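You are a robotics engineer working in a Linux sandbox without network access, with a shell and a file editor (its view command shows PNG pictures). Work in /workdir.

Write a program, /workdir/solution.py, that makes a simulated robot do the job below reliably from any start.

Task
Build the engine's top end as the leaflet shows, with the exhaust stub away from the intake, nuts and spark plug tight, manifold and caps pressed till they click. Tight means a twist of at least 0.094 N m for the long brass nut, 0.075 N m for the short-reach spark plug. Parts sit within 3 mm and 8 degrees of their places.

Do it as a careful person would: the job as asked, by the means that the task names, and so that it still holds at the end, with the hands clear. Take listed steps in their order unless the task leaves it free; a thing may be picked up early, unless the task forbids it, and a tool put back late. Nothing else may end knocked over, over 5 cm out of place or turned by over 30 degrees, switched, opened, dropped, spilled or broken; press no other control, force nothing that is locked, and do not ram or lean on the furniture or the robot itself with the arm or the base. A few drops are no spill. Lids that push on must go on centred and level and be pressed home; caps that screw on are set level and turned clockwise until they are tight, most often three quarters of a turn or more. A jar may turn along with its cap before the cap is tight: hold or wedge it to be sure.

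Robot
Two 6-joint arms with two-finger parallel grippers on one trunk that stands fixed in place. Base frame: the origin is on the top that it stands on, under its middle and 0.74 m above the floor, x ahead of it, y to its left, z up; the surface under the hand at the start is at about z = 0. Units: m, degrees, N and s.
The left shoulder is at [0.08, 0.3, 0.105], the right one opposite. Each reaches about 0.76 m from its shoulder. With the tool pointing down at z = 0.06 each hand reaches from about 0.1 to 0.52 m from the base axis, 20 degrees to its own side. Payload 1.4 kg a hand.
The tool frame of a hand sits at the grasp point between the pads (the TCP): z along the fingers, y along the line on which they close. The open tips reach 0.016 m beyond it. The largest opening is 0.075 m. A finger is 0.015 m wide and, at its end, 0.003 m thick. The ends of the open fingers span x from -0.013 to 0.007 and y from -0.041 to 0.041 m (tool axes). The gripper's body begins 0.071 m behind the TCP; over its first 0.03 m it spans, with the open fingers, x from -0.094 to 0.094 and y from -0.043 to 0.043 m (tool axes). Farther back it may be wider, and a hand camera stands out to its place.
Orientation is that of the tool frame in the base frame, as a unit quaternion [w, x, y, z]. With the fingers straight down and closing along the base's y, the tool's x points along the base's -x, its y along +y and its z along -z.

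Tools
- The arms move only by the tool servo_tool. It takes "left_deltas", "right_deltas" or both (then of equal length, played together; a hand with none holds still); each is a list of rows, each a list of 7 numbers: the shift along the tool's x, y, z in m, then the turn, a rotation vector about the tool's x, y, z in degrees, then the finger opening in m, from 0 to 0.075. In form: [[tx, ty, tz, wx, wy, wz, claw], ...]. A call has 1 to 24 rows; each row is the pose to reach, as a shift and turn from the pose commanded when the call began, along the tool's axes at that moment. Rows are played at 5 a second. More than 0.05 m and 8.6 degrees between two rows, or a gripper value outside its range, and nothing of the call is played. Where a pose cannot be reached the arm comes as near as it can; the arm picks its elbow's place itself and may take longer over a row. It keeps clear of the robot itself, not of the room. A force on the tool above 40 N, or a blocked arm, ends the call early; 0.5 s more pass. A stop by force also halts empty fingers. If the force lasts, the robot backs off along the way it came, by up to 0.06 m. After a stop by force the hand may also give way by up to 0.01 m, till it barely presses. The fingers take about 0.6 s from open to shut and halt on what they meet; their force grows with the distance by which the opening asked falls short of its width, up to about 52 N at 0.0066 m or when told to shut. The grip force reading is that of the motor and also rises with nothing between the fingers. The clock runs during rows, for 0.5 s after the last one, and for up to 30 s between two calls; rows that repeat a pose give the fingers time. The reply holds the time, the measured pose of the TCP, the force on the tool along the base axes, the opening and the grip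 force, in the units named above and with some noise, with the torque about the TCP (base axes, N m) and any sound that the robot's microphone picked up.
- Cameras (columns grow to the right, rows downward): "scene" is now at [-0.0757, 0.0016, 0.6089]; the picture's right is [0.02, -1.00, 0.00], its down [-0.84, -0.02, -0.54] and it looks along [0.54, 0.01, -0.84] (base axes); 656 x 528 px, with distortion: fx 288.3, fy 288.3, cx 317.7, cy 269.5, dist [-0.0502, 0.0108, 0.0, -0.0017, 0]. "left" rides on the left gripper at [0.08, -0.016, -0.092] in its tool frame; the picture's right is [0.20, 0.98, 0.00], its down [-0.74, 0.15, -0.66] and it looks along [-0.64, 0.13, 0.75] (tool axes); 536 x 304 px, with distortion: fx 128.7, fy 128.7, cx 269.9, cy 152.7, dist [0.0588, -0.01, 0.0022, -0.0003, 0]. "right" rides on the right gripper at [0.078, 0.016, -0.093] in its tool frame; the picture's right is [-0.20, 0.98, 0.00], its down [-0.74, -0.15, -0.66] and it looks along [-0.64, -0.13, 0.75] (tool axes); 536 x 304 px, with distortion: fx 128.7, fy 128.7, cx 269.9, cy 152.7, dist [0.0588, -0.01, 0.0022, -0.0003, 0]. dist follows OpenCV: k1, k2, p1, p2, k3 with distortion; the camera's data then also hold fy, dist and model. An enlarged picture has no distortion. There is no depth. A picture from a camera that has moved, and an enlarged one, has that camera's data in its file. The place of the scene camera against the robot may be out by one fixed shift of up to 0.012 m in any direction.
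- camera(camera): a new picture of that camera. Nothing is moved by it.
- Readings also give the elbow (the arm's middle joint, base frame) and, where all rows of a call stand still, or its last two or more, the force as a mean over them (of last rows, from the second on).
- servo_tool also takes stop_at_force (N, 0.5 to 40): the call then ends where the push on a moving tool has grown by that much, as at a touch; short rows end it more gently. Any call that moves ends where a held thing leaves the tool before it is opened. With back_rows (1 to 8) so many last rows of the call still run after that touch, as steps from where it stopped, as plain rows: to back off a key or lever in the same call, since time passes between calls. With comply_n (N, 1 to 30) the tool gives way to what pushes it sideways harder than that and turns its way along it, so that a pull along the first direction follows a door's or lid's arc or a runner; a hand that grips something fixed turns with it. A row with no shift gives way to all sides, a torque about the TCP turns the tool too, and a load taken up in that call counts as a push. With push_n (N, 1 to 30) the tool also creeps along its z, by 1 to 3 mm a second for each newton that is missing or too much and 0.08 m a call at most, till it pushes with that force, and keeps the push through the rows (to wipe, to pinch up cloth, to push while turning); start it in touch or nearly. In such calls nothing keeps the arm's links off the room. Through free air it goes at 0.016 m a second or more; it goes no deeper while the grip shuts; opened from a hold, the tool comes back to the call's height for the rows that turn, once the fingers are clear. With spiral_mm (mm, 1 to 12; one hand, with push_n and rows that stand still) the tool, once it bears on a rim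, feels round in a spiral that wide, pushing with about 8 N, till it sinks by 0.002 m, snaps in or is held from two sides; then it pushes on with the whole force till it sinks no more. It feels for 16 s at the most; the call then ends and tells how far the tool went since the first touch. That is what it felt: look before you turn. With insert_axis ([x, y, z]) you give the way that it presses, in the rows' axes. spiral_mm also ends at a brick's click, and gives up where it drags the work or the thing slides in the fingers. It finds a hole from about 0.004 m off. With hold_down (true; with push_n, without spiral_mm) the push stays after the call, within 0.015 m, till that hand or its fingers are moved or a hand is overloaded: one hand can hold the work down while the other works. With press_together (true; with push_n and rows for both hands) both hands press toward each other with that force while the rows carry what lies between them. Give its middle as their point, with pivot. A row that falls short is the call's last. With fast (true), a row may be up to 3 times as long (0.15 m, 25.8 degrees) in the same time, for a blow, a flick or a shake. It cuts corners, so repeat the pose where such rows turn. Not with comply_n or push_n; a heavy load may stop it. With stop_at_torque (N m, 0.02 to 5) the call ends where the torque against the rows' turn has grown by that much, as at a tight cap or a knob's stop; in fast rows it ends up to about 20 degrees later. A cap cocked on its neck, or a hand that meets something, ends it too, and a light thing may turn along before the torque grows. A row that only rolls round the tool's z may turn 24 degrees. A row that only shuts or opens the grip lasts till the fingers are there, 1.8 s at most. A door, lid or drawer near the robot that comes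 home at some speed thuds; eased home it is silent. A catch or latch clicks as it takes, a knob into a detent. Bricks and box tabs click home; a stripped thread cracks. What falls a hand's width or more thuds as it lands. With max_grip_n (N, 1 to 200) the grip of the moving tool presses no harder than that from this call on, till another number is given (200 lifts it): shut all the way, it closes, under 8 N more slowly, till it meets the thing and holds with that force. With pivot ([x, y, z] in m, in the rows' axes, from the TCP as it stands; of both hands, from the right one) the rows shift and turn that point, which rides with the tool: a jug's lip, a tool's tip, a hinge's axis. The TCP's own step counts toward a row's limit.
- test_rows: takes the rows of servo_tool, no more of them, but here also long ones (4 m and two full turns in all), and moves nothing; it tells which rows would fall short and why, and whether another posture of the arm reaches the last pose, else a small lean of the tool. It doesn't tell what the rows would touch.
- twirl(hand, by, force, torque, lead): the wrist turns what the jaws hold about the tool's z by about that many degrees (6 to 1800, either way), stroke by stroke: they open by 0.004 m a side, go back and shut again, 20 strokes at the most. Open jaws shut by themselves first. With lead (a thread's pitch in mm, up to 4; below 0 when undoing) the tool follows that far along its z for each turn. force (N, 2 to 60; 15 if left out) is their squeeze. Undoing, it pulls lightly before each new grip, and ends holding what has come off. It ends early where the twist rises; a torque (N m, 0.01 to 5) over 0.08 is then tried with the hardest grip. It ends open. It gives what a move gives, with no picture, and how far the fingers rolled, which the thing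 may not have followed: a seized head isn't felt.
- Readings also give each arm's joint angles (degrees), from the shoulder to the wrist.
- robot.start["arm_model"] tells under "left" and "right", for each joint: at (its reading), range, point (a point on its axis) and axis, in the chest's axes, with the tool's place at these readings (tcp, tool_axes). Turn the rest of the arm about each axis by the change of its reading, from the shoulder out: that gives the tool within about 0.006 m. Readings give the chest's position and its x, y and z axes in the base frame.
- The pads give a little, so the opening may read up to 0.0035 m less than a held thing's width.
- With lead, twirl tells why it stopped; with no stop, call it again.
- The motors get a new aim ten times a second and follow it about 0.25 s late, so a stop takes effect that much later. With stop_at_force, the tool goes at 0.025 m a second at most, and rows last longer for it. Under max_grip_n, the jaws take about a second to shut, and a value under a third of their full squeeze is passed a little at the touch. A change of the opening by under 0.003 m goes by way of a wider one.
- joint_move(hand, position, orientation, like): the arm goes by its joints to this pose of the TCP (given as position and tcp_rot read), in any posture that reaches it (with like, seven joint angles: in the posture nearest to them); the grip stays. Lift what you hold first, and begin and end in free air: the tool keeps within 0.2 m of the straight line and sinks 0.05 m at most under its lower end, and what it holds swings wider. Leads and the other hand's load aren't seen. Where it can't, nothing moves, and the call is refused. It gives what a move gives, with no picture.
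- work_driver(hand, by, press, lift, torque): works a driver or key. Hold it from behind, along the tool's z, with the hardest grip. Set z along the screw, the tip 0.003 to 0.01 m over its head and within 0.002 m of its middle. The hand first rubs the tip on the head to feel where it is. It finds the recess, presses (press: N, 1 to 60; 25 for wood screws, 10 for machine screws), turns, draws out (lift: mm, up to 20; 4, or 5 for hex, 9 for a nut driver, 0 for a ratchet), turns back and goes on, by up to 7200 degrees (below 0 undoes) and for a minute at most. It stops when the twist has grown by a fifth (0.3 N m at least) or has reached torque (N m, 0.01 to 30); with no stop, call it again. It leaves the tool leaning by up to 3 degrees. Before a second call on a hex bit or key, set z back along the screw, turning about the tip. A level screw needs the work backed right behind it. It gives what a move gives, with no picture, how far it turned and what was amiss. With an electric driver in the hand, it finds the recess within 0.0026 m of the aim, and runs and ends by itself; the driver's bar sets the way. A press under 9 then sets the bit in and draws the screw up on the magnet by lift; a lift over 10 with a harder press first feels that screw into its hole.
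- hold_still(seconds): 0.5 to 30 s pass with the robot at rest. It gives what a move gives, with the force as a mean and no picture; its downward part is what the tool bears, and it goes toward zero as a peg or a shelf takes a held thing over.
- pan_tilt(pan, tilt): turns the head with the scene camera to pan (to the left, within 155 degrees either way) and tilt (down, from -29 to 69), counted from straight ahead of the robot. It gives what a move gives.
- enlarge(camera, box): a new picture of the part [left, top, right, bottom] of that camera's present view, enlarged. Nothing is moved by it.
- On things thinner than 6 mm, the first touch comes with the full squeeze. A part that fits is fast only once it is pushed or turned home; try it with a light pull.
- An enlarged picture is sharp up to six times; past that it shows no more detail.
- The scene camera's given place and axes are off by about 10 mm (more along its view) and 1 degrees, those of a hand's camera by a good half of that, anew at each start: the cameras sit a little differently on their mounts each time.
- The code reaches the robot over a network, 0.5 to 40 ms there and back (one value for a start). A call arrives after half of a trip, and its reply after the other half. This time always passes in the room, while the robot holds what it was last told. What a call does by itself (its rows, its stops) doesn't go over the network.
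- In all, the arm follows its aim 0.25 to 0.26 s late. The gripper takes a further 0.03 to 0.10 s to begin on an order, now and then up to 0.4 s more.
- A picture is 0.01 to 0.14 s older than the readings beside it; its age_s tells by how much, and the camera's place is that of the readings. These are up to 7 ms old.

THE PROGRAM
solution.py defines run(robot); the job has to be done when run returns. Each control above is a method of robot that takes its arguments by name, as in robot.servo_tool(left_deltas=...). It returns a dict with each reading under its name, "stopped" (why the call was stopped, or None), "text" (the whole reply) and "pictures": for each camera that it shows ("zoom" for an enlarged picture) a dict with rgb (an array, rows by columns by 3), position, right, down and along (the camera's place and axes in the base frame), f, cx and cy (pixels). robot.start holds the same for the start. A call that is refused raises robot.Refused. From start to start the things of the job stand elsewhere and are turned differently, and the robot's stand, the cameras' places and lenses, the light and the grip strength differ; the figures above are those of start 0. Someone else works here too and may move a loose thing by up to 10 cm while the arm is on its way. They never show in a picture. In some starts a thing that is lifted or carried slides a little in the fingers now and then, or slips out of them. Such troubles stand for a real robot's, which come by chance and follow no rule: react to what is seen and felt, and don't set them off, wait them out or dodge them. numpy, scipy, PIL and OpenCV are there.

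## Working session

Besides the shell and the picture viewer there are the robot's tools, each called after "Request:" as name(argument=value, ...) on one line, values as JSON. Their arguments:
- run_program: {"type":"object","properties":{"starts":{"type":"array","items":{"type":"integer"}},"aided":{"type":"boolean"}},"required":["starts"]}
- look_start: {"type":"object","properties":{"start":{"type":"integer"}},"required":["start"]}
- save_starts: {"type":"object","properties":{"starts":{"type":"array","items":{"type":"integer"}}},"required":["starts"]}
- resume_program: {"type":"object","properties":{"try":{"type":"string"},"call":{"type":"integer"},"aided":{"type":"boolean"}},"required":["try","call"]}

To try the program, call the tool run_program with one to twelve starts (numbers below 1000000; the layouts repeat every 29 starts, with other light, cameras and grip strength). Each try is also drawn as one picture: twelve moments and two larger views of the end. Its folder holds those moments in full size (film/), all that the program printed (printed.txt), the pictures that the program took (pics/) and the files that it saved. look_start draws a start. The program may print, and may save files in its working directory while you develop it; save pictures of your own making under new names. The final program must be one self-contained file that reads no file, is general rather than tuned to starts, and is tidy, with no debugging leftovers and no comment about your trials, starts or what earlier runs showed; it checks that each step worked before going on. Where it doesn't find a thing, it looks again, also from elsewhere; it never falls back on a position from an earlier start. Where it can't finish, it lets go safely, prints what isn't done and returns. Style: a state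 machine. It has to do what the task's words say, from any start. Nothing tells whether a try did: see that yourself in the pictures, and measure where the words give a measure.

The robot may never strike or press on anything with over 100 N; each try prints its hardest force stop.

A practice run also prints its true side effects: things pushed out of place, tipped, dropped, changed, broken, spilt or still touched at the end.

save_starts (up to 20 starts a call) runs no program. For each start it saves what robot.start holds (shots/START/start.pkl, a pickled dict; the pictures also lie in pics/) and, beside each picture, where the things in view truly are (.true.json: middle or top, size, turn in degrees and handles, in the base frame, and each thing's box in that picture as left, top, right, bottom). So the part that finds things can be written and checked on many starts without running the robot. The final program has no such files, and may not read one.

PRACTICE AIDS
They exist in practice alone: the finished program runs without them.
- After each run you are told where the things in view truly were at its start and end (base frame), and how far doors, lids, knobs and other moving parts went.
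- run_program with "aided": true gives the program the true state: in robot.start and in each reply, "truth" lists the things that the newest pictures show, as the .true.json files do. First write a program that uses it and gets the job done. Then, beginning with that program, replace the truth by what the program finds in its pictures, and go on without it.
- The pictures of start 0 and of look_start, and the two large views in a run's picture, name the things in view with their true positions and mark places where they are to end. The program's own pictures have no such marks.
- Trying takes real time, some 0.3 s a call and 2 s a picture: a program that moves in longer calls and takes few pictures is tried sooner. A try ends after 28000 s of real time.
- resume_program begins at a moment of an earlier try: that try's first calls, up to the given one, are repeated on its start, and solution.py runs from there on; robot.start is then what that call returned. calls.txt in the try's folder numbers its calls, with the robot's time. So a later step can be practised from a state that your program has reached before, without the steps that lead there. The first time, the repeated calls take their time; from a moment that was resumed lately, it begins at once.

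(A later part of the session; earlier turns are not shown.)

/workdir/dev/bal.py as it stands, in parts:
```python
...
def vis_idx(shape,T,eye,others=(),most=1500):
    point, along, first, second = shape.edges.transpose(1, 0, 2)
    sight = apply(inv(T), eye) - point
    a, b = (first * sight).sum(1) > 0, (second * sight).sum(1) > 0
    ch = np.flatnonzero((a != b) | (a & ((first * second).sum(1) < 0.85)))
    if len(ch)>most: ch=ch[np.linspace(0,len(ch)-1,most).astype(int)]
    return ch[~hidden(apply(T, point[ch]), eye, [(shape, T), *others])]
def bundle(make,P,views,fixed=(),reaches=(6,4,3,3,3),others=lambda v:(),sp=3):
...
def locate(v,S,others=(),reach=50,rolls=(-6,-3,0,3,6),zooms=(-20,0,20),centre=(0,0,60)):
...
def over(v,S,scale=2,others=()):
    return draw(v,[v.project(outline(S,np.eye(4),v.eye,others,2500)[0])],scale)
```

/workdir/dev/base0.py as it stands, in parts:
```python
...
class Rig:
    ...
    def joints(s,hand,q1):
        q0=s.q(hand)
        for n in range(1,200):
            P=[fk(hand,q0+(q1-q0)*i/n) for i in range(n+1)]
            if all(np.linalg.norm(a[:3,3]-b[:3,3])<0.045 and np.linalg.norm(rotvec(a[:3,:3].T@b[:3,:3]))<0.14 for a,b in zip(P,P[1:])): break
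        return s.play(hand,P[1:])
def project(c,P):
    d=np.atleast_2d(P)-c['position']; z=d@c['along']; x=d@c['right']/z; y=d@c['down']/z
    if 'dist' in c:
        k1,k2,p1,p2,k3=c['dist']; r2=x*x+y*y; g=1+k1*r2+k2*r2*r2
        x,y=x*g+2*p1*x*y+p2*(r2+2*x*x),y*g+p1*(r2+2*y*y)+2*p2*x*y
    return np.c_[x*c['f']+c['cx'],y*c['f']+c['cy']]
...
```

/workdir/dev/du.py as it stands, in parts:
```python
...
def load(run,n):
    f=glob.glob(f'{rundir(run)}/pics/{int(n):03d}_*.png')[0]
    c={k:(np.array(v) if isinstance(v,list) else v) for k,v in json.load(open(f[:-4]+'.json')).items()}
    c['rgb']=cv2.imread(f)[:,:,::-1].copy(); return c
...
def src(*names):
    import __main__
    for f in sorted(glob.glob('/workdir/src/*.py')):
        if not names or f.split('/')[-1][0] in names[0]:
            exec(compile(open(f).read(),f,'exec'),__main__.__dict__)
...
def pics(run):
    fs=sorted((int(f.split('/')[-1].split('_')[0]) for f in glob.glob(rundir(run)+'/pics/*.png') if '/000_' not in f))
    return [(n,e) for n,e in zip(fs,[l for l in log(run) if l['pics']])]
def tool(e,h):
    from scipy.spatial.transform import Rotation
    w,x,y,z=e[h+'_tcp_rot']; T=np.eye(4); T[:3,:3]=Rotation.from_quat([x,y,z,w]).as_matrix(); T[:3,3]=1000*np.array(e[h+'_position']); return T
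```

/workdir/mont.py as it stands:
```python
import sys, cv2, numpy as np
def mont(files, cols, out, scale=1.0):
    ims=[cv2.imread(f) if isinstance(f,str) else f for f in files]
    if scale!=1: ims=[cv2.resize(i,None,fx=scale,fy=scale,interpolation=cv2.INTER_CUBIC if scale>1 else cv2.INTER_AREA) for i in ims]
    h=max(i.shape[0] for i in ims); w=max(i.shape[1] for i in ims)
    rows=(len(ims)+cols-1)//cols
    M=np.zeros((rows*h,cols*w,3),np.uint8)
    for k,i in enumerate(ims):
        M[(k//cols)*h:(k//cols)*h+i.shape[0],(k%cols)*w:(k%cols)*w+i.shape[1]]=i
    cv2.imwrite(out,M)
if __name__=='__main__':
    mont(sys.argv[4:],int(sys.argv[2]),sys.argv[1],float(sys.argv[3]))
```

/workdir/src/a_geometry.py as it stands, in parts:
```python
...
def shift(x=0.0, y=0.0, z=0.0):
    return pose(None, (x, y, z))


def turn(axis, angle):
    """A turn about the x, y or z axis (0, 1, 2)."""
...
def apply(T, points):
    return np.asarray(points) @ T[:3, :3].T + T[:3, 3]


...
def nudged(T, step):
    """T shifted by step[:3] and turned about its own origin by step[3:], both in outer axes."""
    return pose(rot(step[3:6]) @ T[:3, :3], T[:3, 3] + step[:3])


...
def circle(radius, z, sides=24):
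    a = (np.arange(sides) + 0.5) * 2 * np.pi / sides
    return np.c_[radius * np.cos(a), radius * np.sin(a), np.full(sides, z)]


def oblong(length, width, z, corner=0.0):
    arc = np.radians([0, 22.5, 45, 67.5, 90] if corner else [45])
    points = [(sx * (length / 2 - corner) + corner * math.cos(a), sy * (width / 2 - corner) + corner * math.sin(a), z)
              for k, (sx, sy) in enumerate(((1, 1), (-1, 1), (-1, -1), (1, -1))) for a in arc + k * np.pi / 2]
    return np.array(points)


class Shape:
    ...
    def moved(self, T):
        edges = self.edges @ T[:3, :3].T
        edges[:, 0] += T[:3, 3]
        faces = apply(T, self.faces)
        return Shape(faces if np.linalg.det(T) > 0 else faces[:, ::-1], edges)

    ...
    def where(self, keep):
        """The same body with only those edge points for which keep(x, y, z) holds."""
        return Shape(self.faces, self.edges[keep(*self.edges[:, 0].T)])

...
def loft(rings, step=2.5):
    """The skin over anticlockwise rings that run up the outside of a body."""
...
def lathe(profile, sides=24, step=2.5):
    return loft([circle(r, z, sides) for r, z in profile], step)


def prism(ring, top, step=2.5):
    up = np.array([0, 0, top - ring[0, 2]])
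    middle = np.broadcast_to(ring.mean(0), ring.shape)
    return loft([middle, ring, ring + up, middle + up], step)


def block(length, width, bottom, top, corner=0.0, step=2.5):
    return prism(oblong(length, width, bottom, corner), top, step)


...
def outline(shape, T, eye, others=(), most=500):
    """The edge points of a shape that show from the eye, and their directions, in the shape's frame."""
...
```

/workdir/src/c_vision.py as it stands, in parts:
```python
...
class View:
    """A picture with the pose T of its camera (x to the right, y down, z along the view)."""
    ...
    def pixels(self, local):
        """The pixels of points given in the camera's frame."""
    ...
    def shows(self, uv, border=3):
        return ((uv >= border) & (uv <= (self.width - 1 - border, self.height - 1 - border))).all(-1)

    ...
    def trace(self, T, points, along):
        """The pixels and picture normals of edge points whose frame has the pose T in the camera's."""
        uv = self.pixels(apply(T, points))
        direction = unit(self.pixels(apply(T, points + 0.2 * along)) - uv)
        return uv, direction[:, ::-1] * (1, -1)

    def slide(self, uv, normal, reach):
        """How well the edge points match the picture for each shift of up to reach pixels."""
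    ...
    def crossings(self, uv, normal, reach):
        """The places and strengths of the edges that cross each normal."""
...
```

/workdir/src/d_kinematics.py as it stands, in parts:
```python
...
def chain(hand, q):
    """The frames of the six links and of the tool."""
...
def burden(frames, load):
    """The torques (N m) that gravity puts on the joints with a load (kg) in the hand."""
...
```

View /workdir/tmp/a.png

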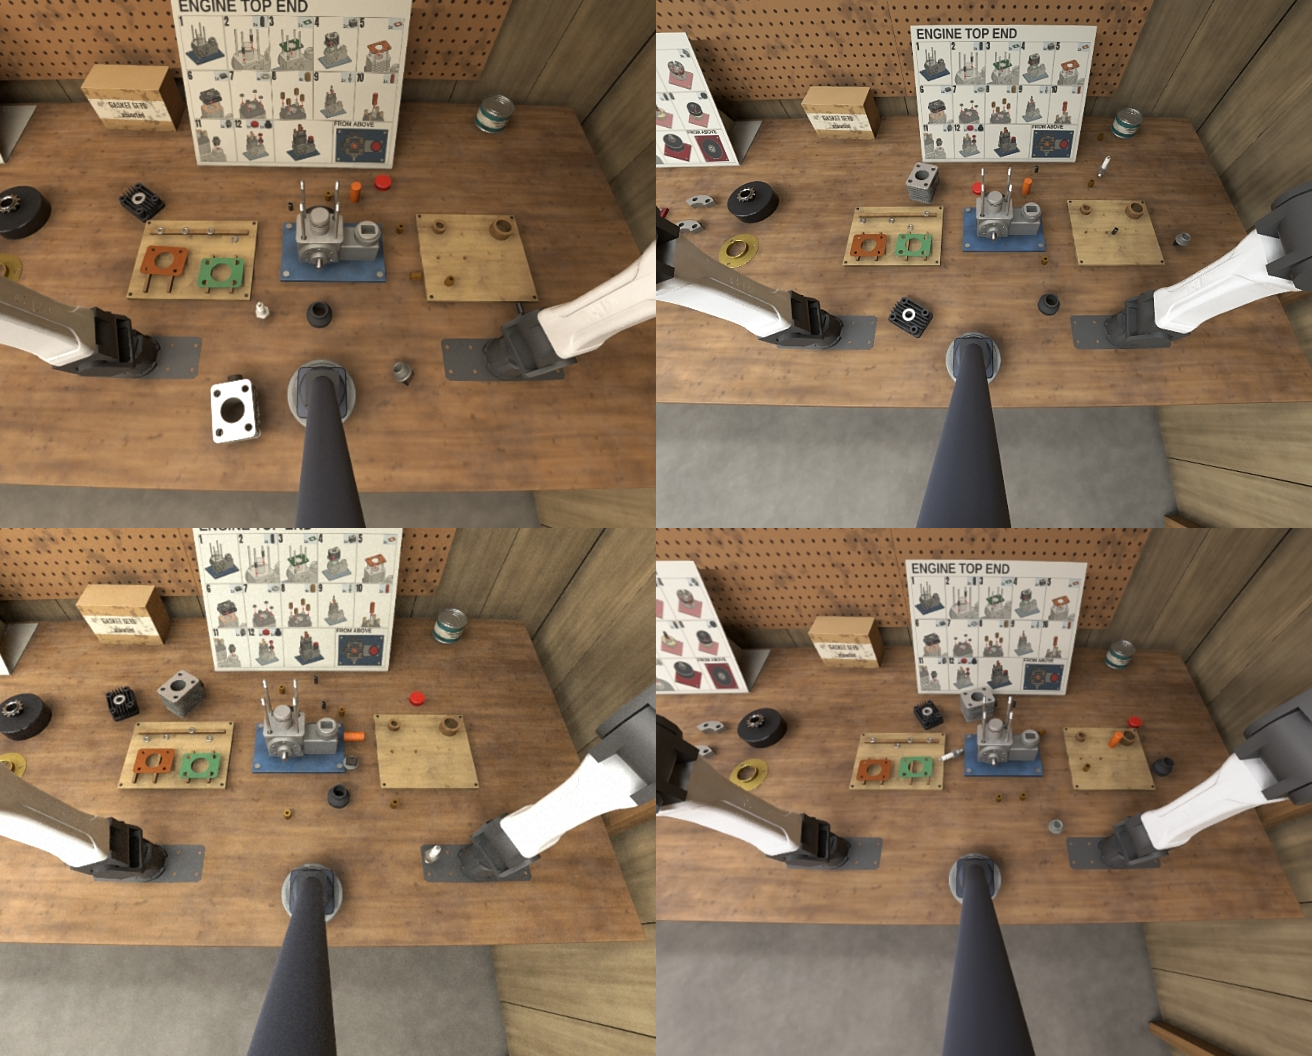

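```bash
cd /workdir/dev; cat > f2.py <<'EOF'
from du import *
src('acd'); exec(open('bal.py').read())
def finger(x0,r0,t0,x1,r1,t1,i1,z1,x2,r2,t2,i2,z2,x3,r3,t3,i3,z3,ra,za,o3,o2):
    rows=[(-60,x3,r3-5,i3+1,t3,o3),(z3,x3,r3,i3,t3,o3),(z2,x2,r2,i2,t2,o2),(z1,x1,r1,i1,t1,0),(za,x0,ra,0,t0+.3,0),(16,x0,r0,0,t0,0)]
    rings=[np.array([(x-o,t,z),(r,t,z),(r,i,z),(x,i,z)]) for z,x,r,i,t,o in rows]
    rings.append(np.broadcast_to(rings[-1].mean(0),(4,3)))
    return loft(rings,2).where(lambda x,y,z:z>-50)
P=dict(x0=5.5,r0=-5,t0=2.4,x1=6,r1=-17,t1=4.5,i1=0,z1=-6,x2=6,r2=-25,t2=7.5,i2=1,z2=-20,x3=6,r3=-40,t3=25,i3=4,z3=-48,ra=-8,za=12,o3=2,o2=0)
def both(w,**P):
    F=finger(**P).at(0,w/2); return F+F.moved(np.diag([1.,-1,1,1]))
if __name__=='__main__':
  G=[]
  for s in (0,1,2,3,4,6,8,9,10,12,16,17):
    for h in SIDE:
        V=[]
        for n,e in pics((6,s)):
            if e['tag'][:2]==('own',h):
                v=View(load((6,s),n)); v.M=inv(tool(e,h))@v.read; v.w=1000*e[h+'_grip_width']; V.append(v)
        best=None
        ol=[outline(both(v.w,**P),np.eye(4),v.M[:3,3]) for v in V]
        for dz in range(-20,21,4):
            sc=sum(v.slide(*v.trace(inv(v.M@shift(0,0,dz)),*o),45) for v,o in zip(V,ol)); j,i=np.unravel_index(sc.argmax(),sc.shape)
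            if best is None or sc.max()>best[0]: best=(sc.max(),np.r_[-(np.array([i,j])-45)*(108-dz)/V[0].f,dz])
        f=Fit([(v,*o,lambda x,v=v:inv(v.M@shift(*best[1])@nudged(np.eye(4),x))) for v,o in zip(V,ol)],[8]*3+[.03]*3,10)
        for v in V: v.T=v.M@shift(*best[1])@nudged(np.eye(4),f.x)
        print(s,h,round(f.score,2),(best[1]+f.x[:3]).round(1),f.x[3:].round(2),end=' | ')
        G.append((s,h,V))
  keys=[k for k in P if k not in('x0','i1','za')]; n=len(keys)
  P={k:v+0.00137*(1+i%5)*(k in keys) for i,(k,v) in enumerate(P.items())}
  for reach in (8,6,6,4,4,3,3):
    Js,pl,st=[],[],[]; cache={}
    for g,(s,h,V) in enumerate(G):
        for v in V:
            if v.w not in cache:
                S=both(v.w,**P); cache[v.w]=S,[(both(v.w,**{**P,k:P[k]+1e-5}).edges[:,0]-S.edges[:,0])/1e-5 for k in keys]
            S,dS=cache[v.w]
            ch=vis_idx(S,np.eye(4),v.eye); uv,nm=v.trace(inv(v.T),S.edges[ch,0],S.edges[ch,1]); ok=v.shows(uv); ch,uv,nm=ch[ok],uv[ok],nm[ok]; p=S.edges[ch,0]
            J=np.zeros((len(ch),n+6*len(G)))
            for j in range(n): J[:,j]=((v.project(p+0.01*dS[j][ch])-uv)*nm).sum(1)/0.01
            for j in range(6): J[:,n+6*g+j]=((v.pixels(apply(inv(nudged(v.T,0.01*np.eye(6)[j])),p))-uv)*nm).sum(1)/0.01
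            a,b=v.crossings(uv,nm,reach); Js.append(J);pl.append(a);st.append(b)
    J,pl,st=map(np.concatenate,(Js,pl,st)); step=np.zeros(J.shape[1])
    x0=np.r_[np.zeros(n),np.concatenate([gap(V[0].M,V[0].T) for s,h,V in G])]; pr=np.r_[[.3]*n,np.tile([0,0,0,20,20,20],len(G))]
    for sg in np.geomspace(reach/2,max(0.7,reach/6),6):
        sh=st*np.exp(-0.5*((pl-(J@step)[:,None])/sg)**2); t=sh.sum(1)+1e-9; w=t/(t+0.3)
        step=np.linalg.solve(J.T@(J*w[:,None])+np.diag(pr+.01),J.T@(w*(sh*pl).sum(1)/t)-pr*x0)
    for j,k in enumerate(keys): P[k]+=step[j]
    for g,(s,h,V) in enumerate(G):
        for v in V: v.T=nudged(v.T,step[n+6*g:n+6*g+6])
  print({k:round(float(v),1) for k,v in P.items()},w.mean())
  D=np.array([gap(V[0].M,V[0].T) for s,h,V in G]); print(D.mean(0),D.std(0),D[:2])
  pickle.dump((P,{(s,h):gap(V[0].M,V[0].T) for s,h,V in G}),open('f2.pkl','wb'))
  mont([over(v,both(v.w,**P),2)[:,150:900] for v in (G[1][2][0],G[1][2][2],G[4][2][1],G[6][2][2])],2,'../tmp/a.png',0.9)
EOF
export OMP_NUM_THREADS=1; time python3 f2.py
```

```text
0 left 0.43 [-5.8 13.3  3.1] [-0.   -0.    0.01] | 0 right 0.44 [ -0.8   1.7 -14.4] [-0.    0.01  0.  ] | 1 left 0.48 [-2.2 -1.5  8.5] [-0.   -0.    0.01] | 1 right 0.46 [-4.3  1.1  5.4] [ 0.   -0.   -0.01] | 2 left 0.41 [ 1.1 -3.2 -0.1] [0.   0.01 0.  ] | 2 right 0.49 [ 7.   5.1 -9.4] [-0.  0. -0.] | 3 left 0.46 [-1.9  5.2 -9.6] [-0.    0.    0.01] | 3 right 0.43 [-6.1 -2.9  6.3] [-0.  0. -0.] | 4 left 0.41 [ 3.6 -0.4 -5.3] [0.   0.01 0.  ] | 4 right 0.41 [ 3.3  2.9 -1.5] [-0.    0.   -0.01] | 6 left 0.42 [ 7.3  3.  -0.7] [0.   0.   0.01] | 6 right 0.46 [-7.2  6.3 -7.3] [-0.    0.    0.01] | 8 left 0.41 [ -2.2   8.8 -12.6] [-0.  0.  0.] | 8 right 0.41 [ -1.6   4.2 -10.3] [-0. -0.  0.] | 9 left 0.44 [ 4.7  6.6 -9.7] [0. 0. 0.]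 | 9 right 0.42 [-0.7  3.9 -4.8] [-0.   -0.   -0.01] | 10 left 0.44 [-2.1  0.9 -8. ] [-0.    0.    0.01] | 10 right 0.46 [-9.4  3.1 -5.9] [ 0. -0.  0.] | 12 left 0.4 [ 3.9  1.4 -5.1] [0.   0.   0.01] | 12 right 0.41 [2.  0.3 2.4] [-0.    0.01 -0.  ] | 16 left 0.43 [-3.5 -0.1  4.1] [-0.  0. -0.] | 16 right 0.41 [ 0.3  2.  -6.7] [-0.    0.01  0.01] | 17 left 0.43 [ 4.1  5.9 -7.5] [0.   0.01 0.  ] | 17 right 0.47 [  4.8   3.7 -11.4] [0.   0.01 0.  ] | {'x0': 5.5, 'r0': -5.4, 't0': 3.1, 'x1': 5.5, 'r1': -16.8, 't1': 5.0, 'i1': 0.0, 'z1': 3.6, 'x2': 5.3, 'r2': -30.0, 't2': 7.6, 'i2': 0.8, 'z2': -11.5, 'x3': 8.0, 'r3': -65.5, 't3': 23.6, 'i3': 3.4, 'z3': -49.0, 'ra': -8.8, 'za': 12.0, 'o3': 2.6, 'o2': -0.5} 0.6360765509528902
[ 0.8745 -0.0743  0.3856  0.0068 -0.0065 -0.043 ] [4.0569 4.0215 5.9615 0.2997 0.2296 0.2564] [[-12.9931  -1.9579  -0.4037   0.4639   0.1114   0.3944]
 [  8.6321   0.2513  -5.7661  -0.5762  -0.2804   0.2054]]
real	0m7.549s
user	0m7.016s
sys	0m0.516s
```

View /workdir/tmp/a.png

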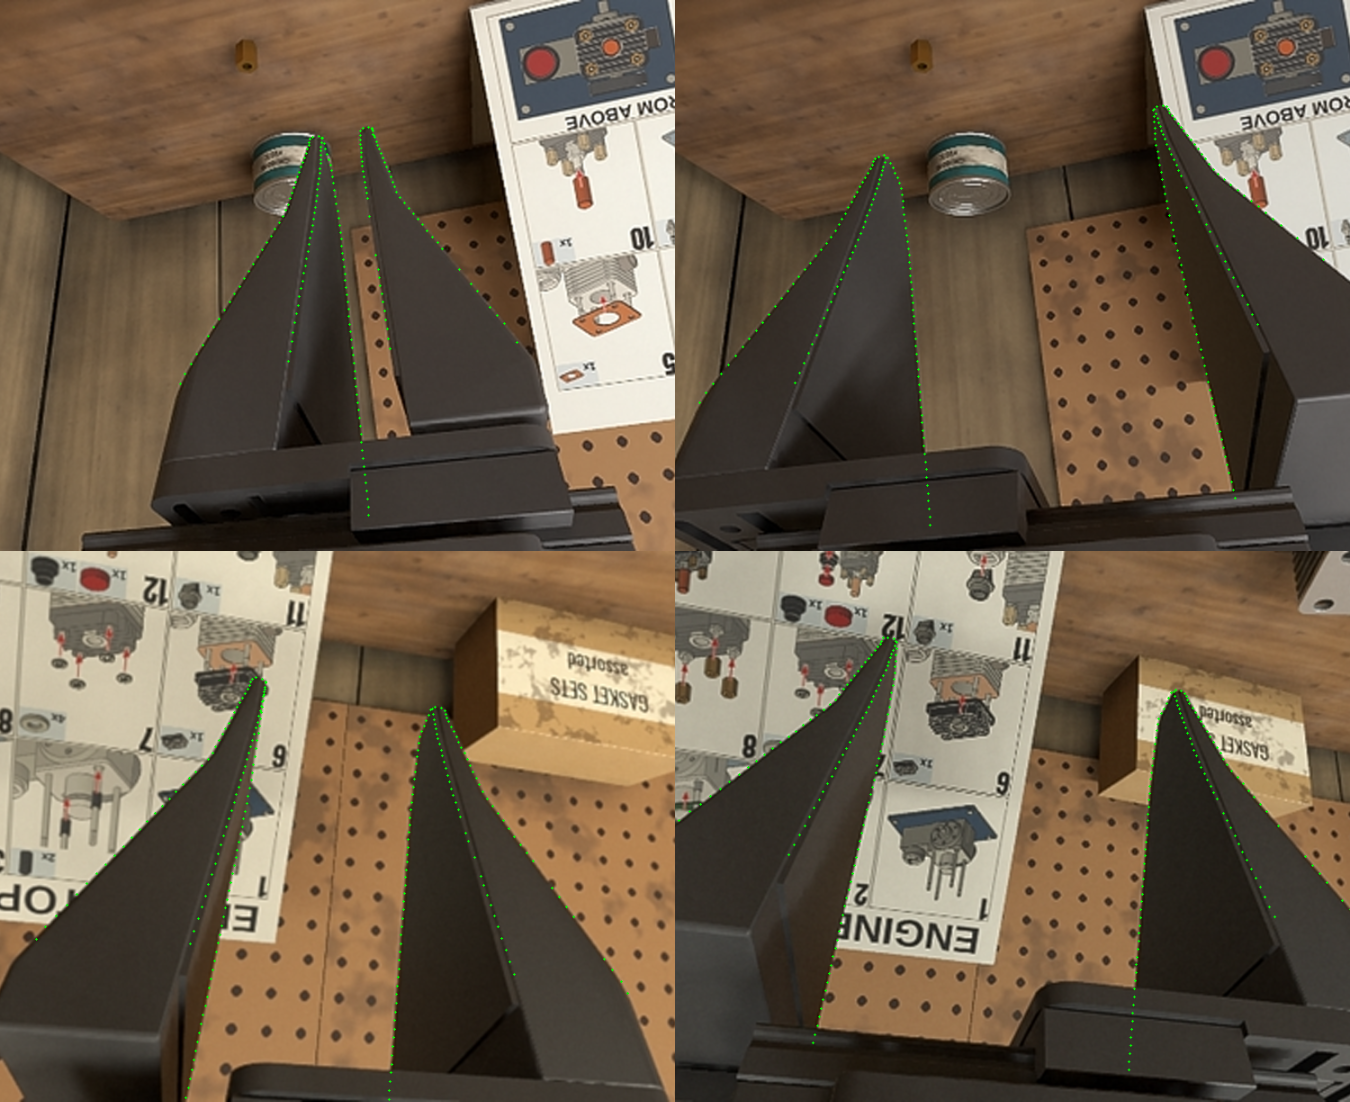

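```bash
cd /workdir/dev; cat > ba3.py <<'EOF'
from du import *
src('acd'); exec(open('bal.py').read())
exec(open('f2.py').read().split("if __name__")[0].split("exec(open('bal.py').read())")[1])
PF,MT=pickle.load(open('f2.pkl','rb'))
GR=both(70,**PF)+block(100,130,-90,-59).at(-43)
def make(pw,pl,py,pz,bi,br,bz,sx,sy,sr,tz,tc,tr,dw,dl,dz,dt,dc,cw,cl,pr,pt,pc,g1,g2,g3,g4,iy,ir,ih,jr,jz,hw,hl,bw,bl,bh,az,ar,ax,vr,vx,hr,hx,fr,f0,f1,cr,th):
    S=block(pw,pl,0,pz,step=4).at(0,-py)
    for a in (-1,1):
        for b in (-1,1):
            S+=prism(circle(br,pz,6),bz).at(a*(pw/2-bi),b*(pl/2-bi)-py).where(lambda x,y,z:z>bz-.1)
            S+=lathe([(sr,dz),(sr,tz-tc),(tr,tz),(0,tz)],16).at(a*sx,b*sy).where(lambda x,y,z:abs(z-tz+tc)>0.2)
            if a!=b: S+=rim(circle(cr,dz,16)).at(a*sx,b*sy)
    S+=block(dw,dl,dz-dt,dz,dc).where(lambda x,y,z:z>dz-1)+block(cw,cl,pz,dz-dt,4)
    S+=lathe([(pr,dz),(pr,pt-pc),(pr-2,pt),(0,pt)],32)+sum(rim(circle(pr+.1,g,32)) for g in (g1,g2,g3,g4))
    S+=lathe([(ir,bh),(ir,ih),(jr,ih),(jr,jz),(0,jz)],32).at(0,-iy)+rim(oblong(hw,hl,jz)).at(0,-iy)
    S+=block(bw,bl,pz,bh,5).at(0,-bl/2).where(lambda x,y,z:z<bh-4)
    S+=lathe([(0,-f1),(fr,-f1),(fr,-f0),(0,-f0)],32).moved(shift(0,0,az)@turn(1,-90))
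    S+=lathe([(vr,cw/2),(vr,vx),(hr,vx),(hr,hx),(ar,hx),(ar,ax),(0,ax)],32).moved(shift(0,0,az)@turn(1,-90))
    return S
P,_=pickle.load(open('ba2.pkl','rb')); P.update(dt=6,cw=52,cl=72,g1=113,g2=111,g3=109,g4=107,cr=5.5,th=0)
V=[];N=[]
for s in (0,1,2,3,4,6,8,9,10,12,16,17):
    sc=[]
    for n,e in pics((6,s)):
        if e['tag'][0]!='engine': continue
        h,E=e['tag'][1:3]; v=View(load((6,s),n)); v.E=1000*E; v.h=h; v.s=s
        if h!='scene':
            v.tool=tool(e,h); v.M=nudged(inv(v.tool)@v.read,MT[s,h]); v.T=shift(*-v.E)@v.tool@v.M; v.aim=e['tag'][3]
        else: v.T=shift(*-v.E)@v.read
        oth=lambda v:[(GR,v.T@inv(v.M))] if v.h!='scene' else []
        q=locate(v,make(**P),oth(v)); sc.append(round(q,2))
        if q>0.33: V.append(v)
    print(s,sc)
P=bundle(make,P,V[::5],fixed=('pl','pz','dt','th'),reaches=(6,4,4,3,3),others=oth)
S=make(**P); out=[]
for v in V:
    T=v.T; f=Fit([(v,*outline(S,np.eye(4),v.eye,oth(v),1200),lambda x:inv(nudged(T,x)))],[20]*3+[5]*3,5); v.T=nudged(T,f.x)
    out.append({k:getattr(v,k,None) for k in ('s','h','E','T','M','tool','read','aim')}|dict(info=f.information,score=f.score))
pickle.dump((P,out),open('ba3.pkl','wb'))
EOF
export OMP_NUM_THREADS=1; time python3 ba3.py
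cat > cal2.py <<'EOF'
from du import *
src('acd')
from scipy.optimize import least_squares
P,out=pickle.load(open('ba3.pkl','rb')); X=[];R=[]
for s in sorted({o['s'] for o in out}):
    D=[o for o in out if o['s']==s and o['h']!='scene']
    for o in D: o['q']=joints(o['h'],o['tool']); o['tau']=burden(chain(o['h'],o['q']),0)
    def res(x):
        r=[]
        for o in D:
            k=o['h']=='right'; p=x[3+18*k:21+18*k]
            r.append(gap(chain(o['h'],o['q']+p[:6]+p[6:12]*o['tau'])[-1]@nudged(np.eye(4),p[12:18]),shift(o['E'][0]+x[0],o['E'][1]+x[1])@turn(2,x[2])@o['T']@inv(o['M']))*[1,1,1,4,4,4]/0.6)
        r.append(x[3:]/np.tile(np.r_[[2]*6,[.3,.3,.3,2,2,2],[.7]*3,[.2]*3],2))
        return np.concatenate(r)
    f=least_squares(res,np.zeros(39),loss='soft_l1'); r=f.fun[:6*len(D)].reshape(-1,6)*.6/[1,1,1,4,4,4]
    print(s,(D[0]['E'][:2]+f.x[:2]).round(1),f.x[2].round(2),'rms',np.sqrt((r**2).mean(0)).round(2),f.x[3:9].round(1),f.x[21:27].round(1)); X+=list(f.x[3:].reshape(2,18)); R.append(r)
print(np.mean(X,0).reshape(3,6).round(2),np.std(X,0).reshape(3,6).round(2),sep='\n')
E=[]
for o in out:
    if o['h']!='scene': a=o['aim'].copy(); a[:3,3]*=1000; E.append(gap(a,o['tool']))
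print('aim err',np.sqrt(np.mean(np.square(E),0)))
EOF
python3 cal2.py
```

```text
0 [0.68, 0.65, 0.67, 0.65, 0.65, 0.65, 0.54, 0.64, 0.59, 0.54, 0.62, 0.58, 0.56, 0.5, 0.57]
1 [0.67, 0.62, 0.64, 0.63, 0.62, 0.59, 0.64, 0.63, 0.63, 0.31, 0.62, 0.6, 0.62]
2 [0.68, 0.62, 0.64, 0.62, 0.64, 0.65, 0.59, 0.6, 0.64, 0.61, 0.59, 0.54, 0.58]
3 [0.66, 0.62, 0.59, 0.6, 0.62, 0.61, 0.61, 0.64, 0.65, 0.6, 0.52, 0.57]
4 [0.68, 0.6, 0.59, 0.65, 0.63, 0.59, 0.6, 0.61, 0.5, 0.59, 0.55, 0.48, 0.51, 0.49, 0.52]
6 [0.68, 0.66, 0.65, 0.67, 0.66, 0.65, 0.63, 0.61, 0.57, 0.54, 0.56, 0.5, 0.53]
8 [0.68, 0.58, 0.57, 0.59, 0.6, 0.56, 0.53, 0.56, 0.54, 0.57, 0.3, 0.5, 0.51]
9 [0.68, 0.62, 0.62, 0.61, 0.61, 0.61, 0.57, 0.62, 0.59, 0.59, 0.56, 0.56, 0.56]
10 [0.67, 0.63, 0.66, 0.62, 0.6, 0.64, 0.6, 0.58, 0.65, 0.6, 0.6, 0.5, 0.57]
12 [0.69, 0.59, 0.58, 0.59, 0.55, 0.57, 0.55, 0.59, 0.59, 0.58, 0.55, 0.52, 0.52]
16 [0.65, 0.62, 0.6, 0.64, 0.64, 0.62, 0.56, 0.62, 0.54, 0.23, 0.55, 0.41, 0.52]
17 [0.68, 0.63, 0.66, 0.64, 0.59, 0.63, 0.58, 0.55, 0.58, 0.59, 0.59, 0.51, 0.58]
{'pw': 124.0, 'pl': 190.0, 'py': 25.0, 'pz': 8.0, 'bi': 10.8, 'br': 6.2, 'bz': 11.9, 'sx': 20.1, 'sy': 26.1, 'sr': 3.0, 'tz': 178.2, 'tc': 1.5, 'tr': 2.1, 'dw': 58.5, 'dl': 78.4, 'dz': 83.7, 'dt': 6.0, 'dc': 7.1, 'cw': 52.3, 'cl': 74.7, 'pr': 16.5, 'pt': 121.1, 'pc': 5.0, 'g1': 115.0, 'g2': 110.4, 'iy': 82.2, 'ir': 22.0, 'ih': 73.3, 'jr': 17.8, 'jz': 79.3, 'hw': 17.4, 'hl': 23.6, 'bw': 41.5, 'bl': 105.0, 'bh': 56.0, 'az': 43.7, 'ar': 5.5, 'ax': 55.9, 'vr': 31.1, 'vx': 33.0, 'hr': 13.7, 'hx': 41.0, 'fr': 32.5, 'f0': 35.9, 'f1': 51.4, 'g3': 108.5, 'g4': 108.5, 'cr': 5.2, 'th': 0.0} support 0.56
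0 [307.7   3.2] -0.8 rms [0.64 0.48 0.6  0.09 0.1  0.18] [-1.2 -0.  -0.1 -0.4  1.5 -0.2] [-0.8 -0.4  1.5  1.  -0.1  1.7]
1 [271.1 103.6] -1.6 rms [0.63 0.8  0.54 0.1  0.05 0.14] [-1.8 -0.3 -1.  -2.7  1.9 -0. ] [-2.1  0.4  0.7  0.6  1.7  0.2]
2 [275.5 101.6] -1.1 rms [0.85 0.38 0.4  0.11 0.12 0.19] [-1.1  0.4 -1.3 -3.3  0.7  1.1] [-0.8  0.4 -1.1 -1.4 -1.  -5.4]
3 [315.9 106.7] -0.12 rms [0.5  0.67 0.35 0.09 0.1  0.25] [-0.3  0.  -0.4 -0.7  1.5 -1.6] [-0.2  0.1 -0.3 -0.8  0.  -1. ]
4 [272.3   4.8] -0.73 rms [0.68 0.43 0.74 0.07 0.12 0.15] [-0.7 -0.4 -1.4 -3.2  0.7  0.2] [-0.6 -0.1  0.  -1.6 -0.7  2.9]
6 [301.9 -46.9] -0.22 rms [0.96 0.71 0.67 0.06 0.11 0.22] [ 0.3 -1.1  1.4  1.5 -1.3 -1.9] [ 0.2 -0.8  1.6  1.4 -1.8  1.2]
8 [314.5 -56.7] -2.82 rms [0.72 0.58 0.54 0.1  0.17 0.15] [-3.4  1.2 -2.6 -4.3  2.   3.9] [-2.   0.6 -0.2  2.6 -1.8 -2.1]
9 [304.3  54.7] -0.13 rms [0.69 0.32 0.27 0.07 0.11 0.15] [-0.2 -0.4  0.2  1.2  0.1  1.8] [ 0.  -0.1  0.7  1.3 -1.3 -1.6]
10 [311.1  58.3] 0.35 rms [0.6  0.27 0.27 0.06 0.09 0.13] [-0.5 -0.2 -0.1  0.3  2.8 -1.4] [ 0.3  0.4 -0.4 -0.2  0.1 -1.6]
12 [310.3  54.1] -0.82 rms [0.68 0.49 0.57 0.07 0.09 0.19] [-0.6 -0.6  0.2 -0.6  0.1  1.2] [-0.9 -0.8  1.3  0.8  0.7  1.6]
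16 [303.5 -34.3] 2.03 rms [1.09 0.5  0.52 0.07 0.12 0.16] [ 2.3 -0.   1.4  4.9  1.2  0.4] [ 1.8  0.1  0.7 -0.3  0.1  3.3]
17 [315.8  63.5] 1.1 rms [0.5  0.56 0.48 0.11 0.09 0.15] [ 0.4 -0.  -0.3 -0.2  3.2  0.3] [ 1.8  0.5 -0.4 -2.3 -1.8  1.3]
[[-0.41 -0.05  0.01 -0.28  0.35  0.19]
 [-0.    0.02  0.03  0.39  0.26  0.14]
 [ 0.48  0.14 -0.99  0.04 -0.06 -0.  ]]
[[1.25 0.49 1.02 2.   1.41 2.  ]
 [0.   0.04 0.08 0.2  0.41 0.2 ]
 [0.75 0.81 0.77 0.09 0.12 0.03]]
aim err [0.7085 0.6707 0.6942 0.1772 0.1832 0.1783]
real	0m27.382s
user	0m25.946s
sys	0m1.396s
```

```bash
cd /workdir/dev; cat > mos.py <<'EOF'
from du import *
src('acd')
P,out=pickle.load(open('ba3.pkl','rb')); M=[]
xs=np.arange(520,-420,-1.); ys=np.arange(760,-800,-1.)
G=np.stack([*np.meshgrid(xs,ys,indexing='ij'),np.full((len(xs),len(ys)),9.)],-1)
for o in out:
    if o['h']!='scene': continue
    im=np.zeros(G.shape,np.uint8)
    for n,e in pics((6,o['s'])):
        if e['tag'][0] in('tile','full'):
            v=View(load((6,o['s']),n)); v.T=o['T']; uv=v.project(G); m=v.shows(uv)
            im[m]=cv2.remap(v.rgb,uv.astype(np.float32),None,cv2.INTER_LINEAR)[m]
    M.append(im[:,:,::-1])
im=np.mean(M,0).astype(np.uint8)
for x in range(-400,521,100): cv2.putText(im,str(x),(0,520-x),0,.4,(0,255,0)); im[520-x,::6]=(0,255,0)
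for y in range(-700,761,100): cv2.putText(im,str(y),(760-y,930),0,.4,(0,255,0)); im[::6,760-y]=(0,255,0)
cv2.imwrite('../tmp/a.png',im)
EOF
python3 mos.py
```

```text
(no output)
```

View /workdir/tmp/a.png

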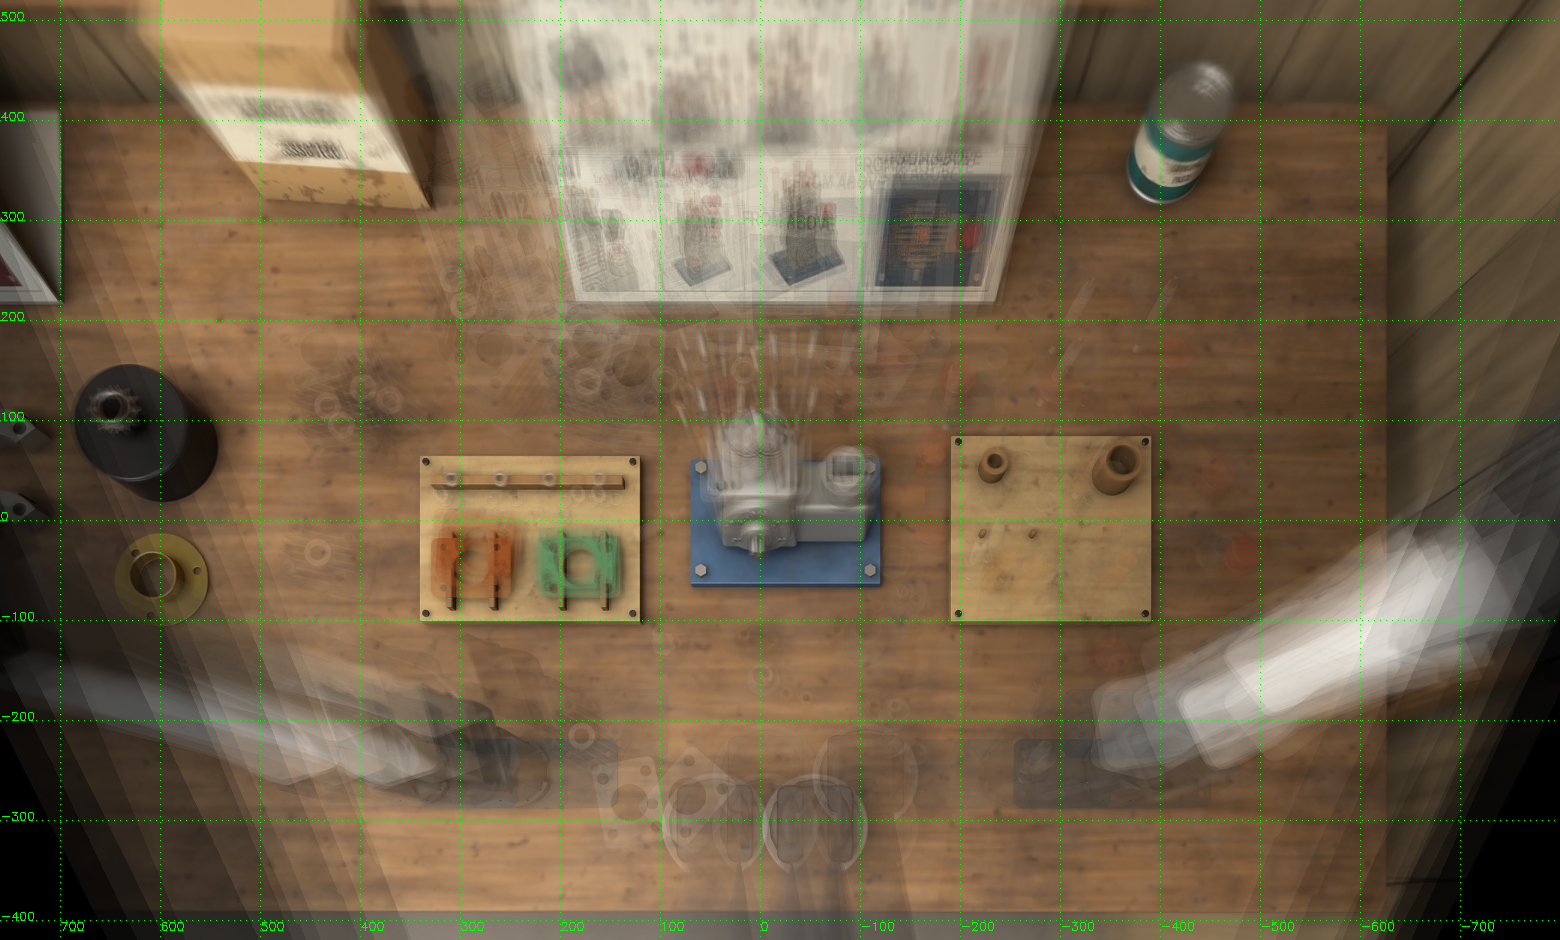

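```bash
cd /workdir/dev
cat > ba4.py <<'EOF'
from du import *
src('acd'); exec(open('bal.py').read())
exec('def make'+open('ba3.py').read().split('def make')[1].split('P,_=')[0]); emake=make
exec(open('f2.py').read().split("if __name__")[0].split("exec(open('bal.py').read())")[1])
PF,MT=pickle.load(open('f2.pkl','rb')); GR=both(70,**PF)+block(100,130,-90,-59).at(-43)
PE,out=pickle.load(open('ba3.pkl','rb')); EN=emake(**PE)
def make(ax,ay,aw,al,bx,by,bw,bl,z,si,sr,sz,rx,ry,rw,rl,rz,gx,gw,gl,g0,g1,gd,cx,cy,cr,ci,cz,dx,dy,dr,di,dz,px,p0,p1,pr,pz):
    S=EN
    for x,y,w,l in ((ax,ay,aw,al),(bx,by,bw,bl)):
        S=S+block(w,l,0,z,step=3).at(x,y).where(lambda x,y,z:z>8)+sum(prism(circle(sr,z,12),sz).at(x+a*(w/2-si),y+b*(l/2-si)) for a in(-1,1) for b in(-1,1))
    S=S+block(rw,rl,z,rz).at(rx,ry)+sum(block(gl,gw,z,rz).at(gx,g+k*gd) for g in(g0,g1) for k in(-1,1))
    S=S+lathe([(cr,z),(cr,cz),(ci,cz),(ci,z)]).at(cx,cy)+lathe([(dr,z),(dr,dz),(di,dz),(di,z)]).at(dx,dy)
    return S+sum(prism(circle(pr,z,12),pz).at(px,p) for p in (p0,p1))
P=dict(ax=-18,ay=230,aw=164,al=220,bx=-8,by=-290,bw=184,bl=200,z=9,si=7,sr=3.5,sz=10,rx=31,ry=230,rw=7,rl=190,rz=17,gx=-54,gw=6,gl=72,g0=175,g1=285,gd=22,cx=48,cy=-230,cr=14,ci=7,cz=21,dx=47,dy=-352,dr=22,di=15,dz=28,px=-17,p0=-220,p1=-270,pr=3,pz=15)
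V=[]
for o in out:
    if o['s'] not in (0,1,6,12): continue
    if o['h']=='scene':
        ok=[]
        for n,e in pics((6,o['s'])):
            if e['tag'][0]=='tile':
                v=View(load((6,o['s']),n)); v.T=o['T']; v.h='scene'
                if v.shows(v.project(np.array([[0,0,50.],[0,230,9],[0,-290,9]])),30).sum()>=1 and v.shows(v.project(np.array([[0,100,9],[0,-150,9]])),30).any(): V.append(v)
    else:
        for n,e in pics((6,o['s'])):
            if e['tag'][:2]==('engine',o['h']) and np.allclose(tool(e,o['h']),o['tool']):
                v=View(load((6,o['s']),n)); v.T=o['T']; v.M=o['M']; v.h=o['h']; V.append(v)
oth=lambda v:[(GR,v.T@inv(v.M))] if v.h!='scene' else []
P=bundle(make,P,V,fixed=('z','rz'),reaches=(8,6,4,4,3,3),others=oth,sp=1)
S=make(**P)
ims=[over(v,S,1) for v in V if v.h=='scene'][:2]
o=[o for o in out if o['h']=='scene' and o['s']==10][0]
for k in (8,9,10):
    n=[n for n,e in pics((6,10)) if e['tag'][0]=='tile'][k]; 
    if k!=8: ims.append(load((6,10),n)['rgb'][:,:,::-1])
mont(ims,2,'../tmp/a.png')
EOF
export OMP_NUM_THREADS=1; time python3 ba4.py
```

```text
{'ax': -17.9, 'ay': 230.6, 'aw': 165.0, 'al': 220.4, 'bx': -7.8, 'by': -290.4, 'bw': 184.9, 'bl': 200.3, 'z': 9.0, 'si': 6.9, 'sr': 3.3, 'sz': 10.4, 'rx': 30.6, 'ry': 230.6, 'rw': 0.2, 'rl': 190.2, 'rz': 17.0, 'gx': -52.8, 'gw': 5.8, 'gl': 74.8, 'g0': 175.6, 'g1': 285.9, 'gd': 21.1, 'cx': 49.9, 'cy': -230.4, 'cr': 13.4, 'ci': 7.2, 'cz': 21.5, 'dx': 44.9, 'dy': -350.6, 'dr': 20.5, 'di': 14.2, 'dz': 29.7, 'px': -14.7, 'p0': -220.9, 'p1': -270.9, 'pr': 3.0, 'pz': 14.8} support 0.57
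real	0m21.351s
user	0m19.541s
sys	0m1.783s
```

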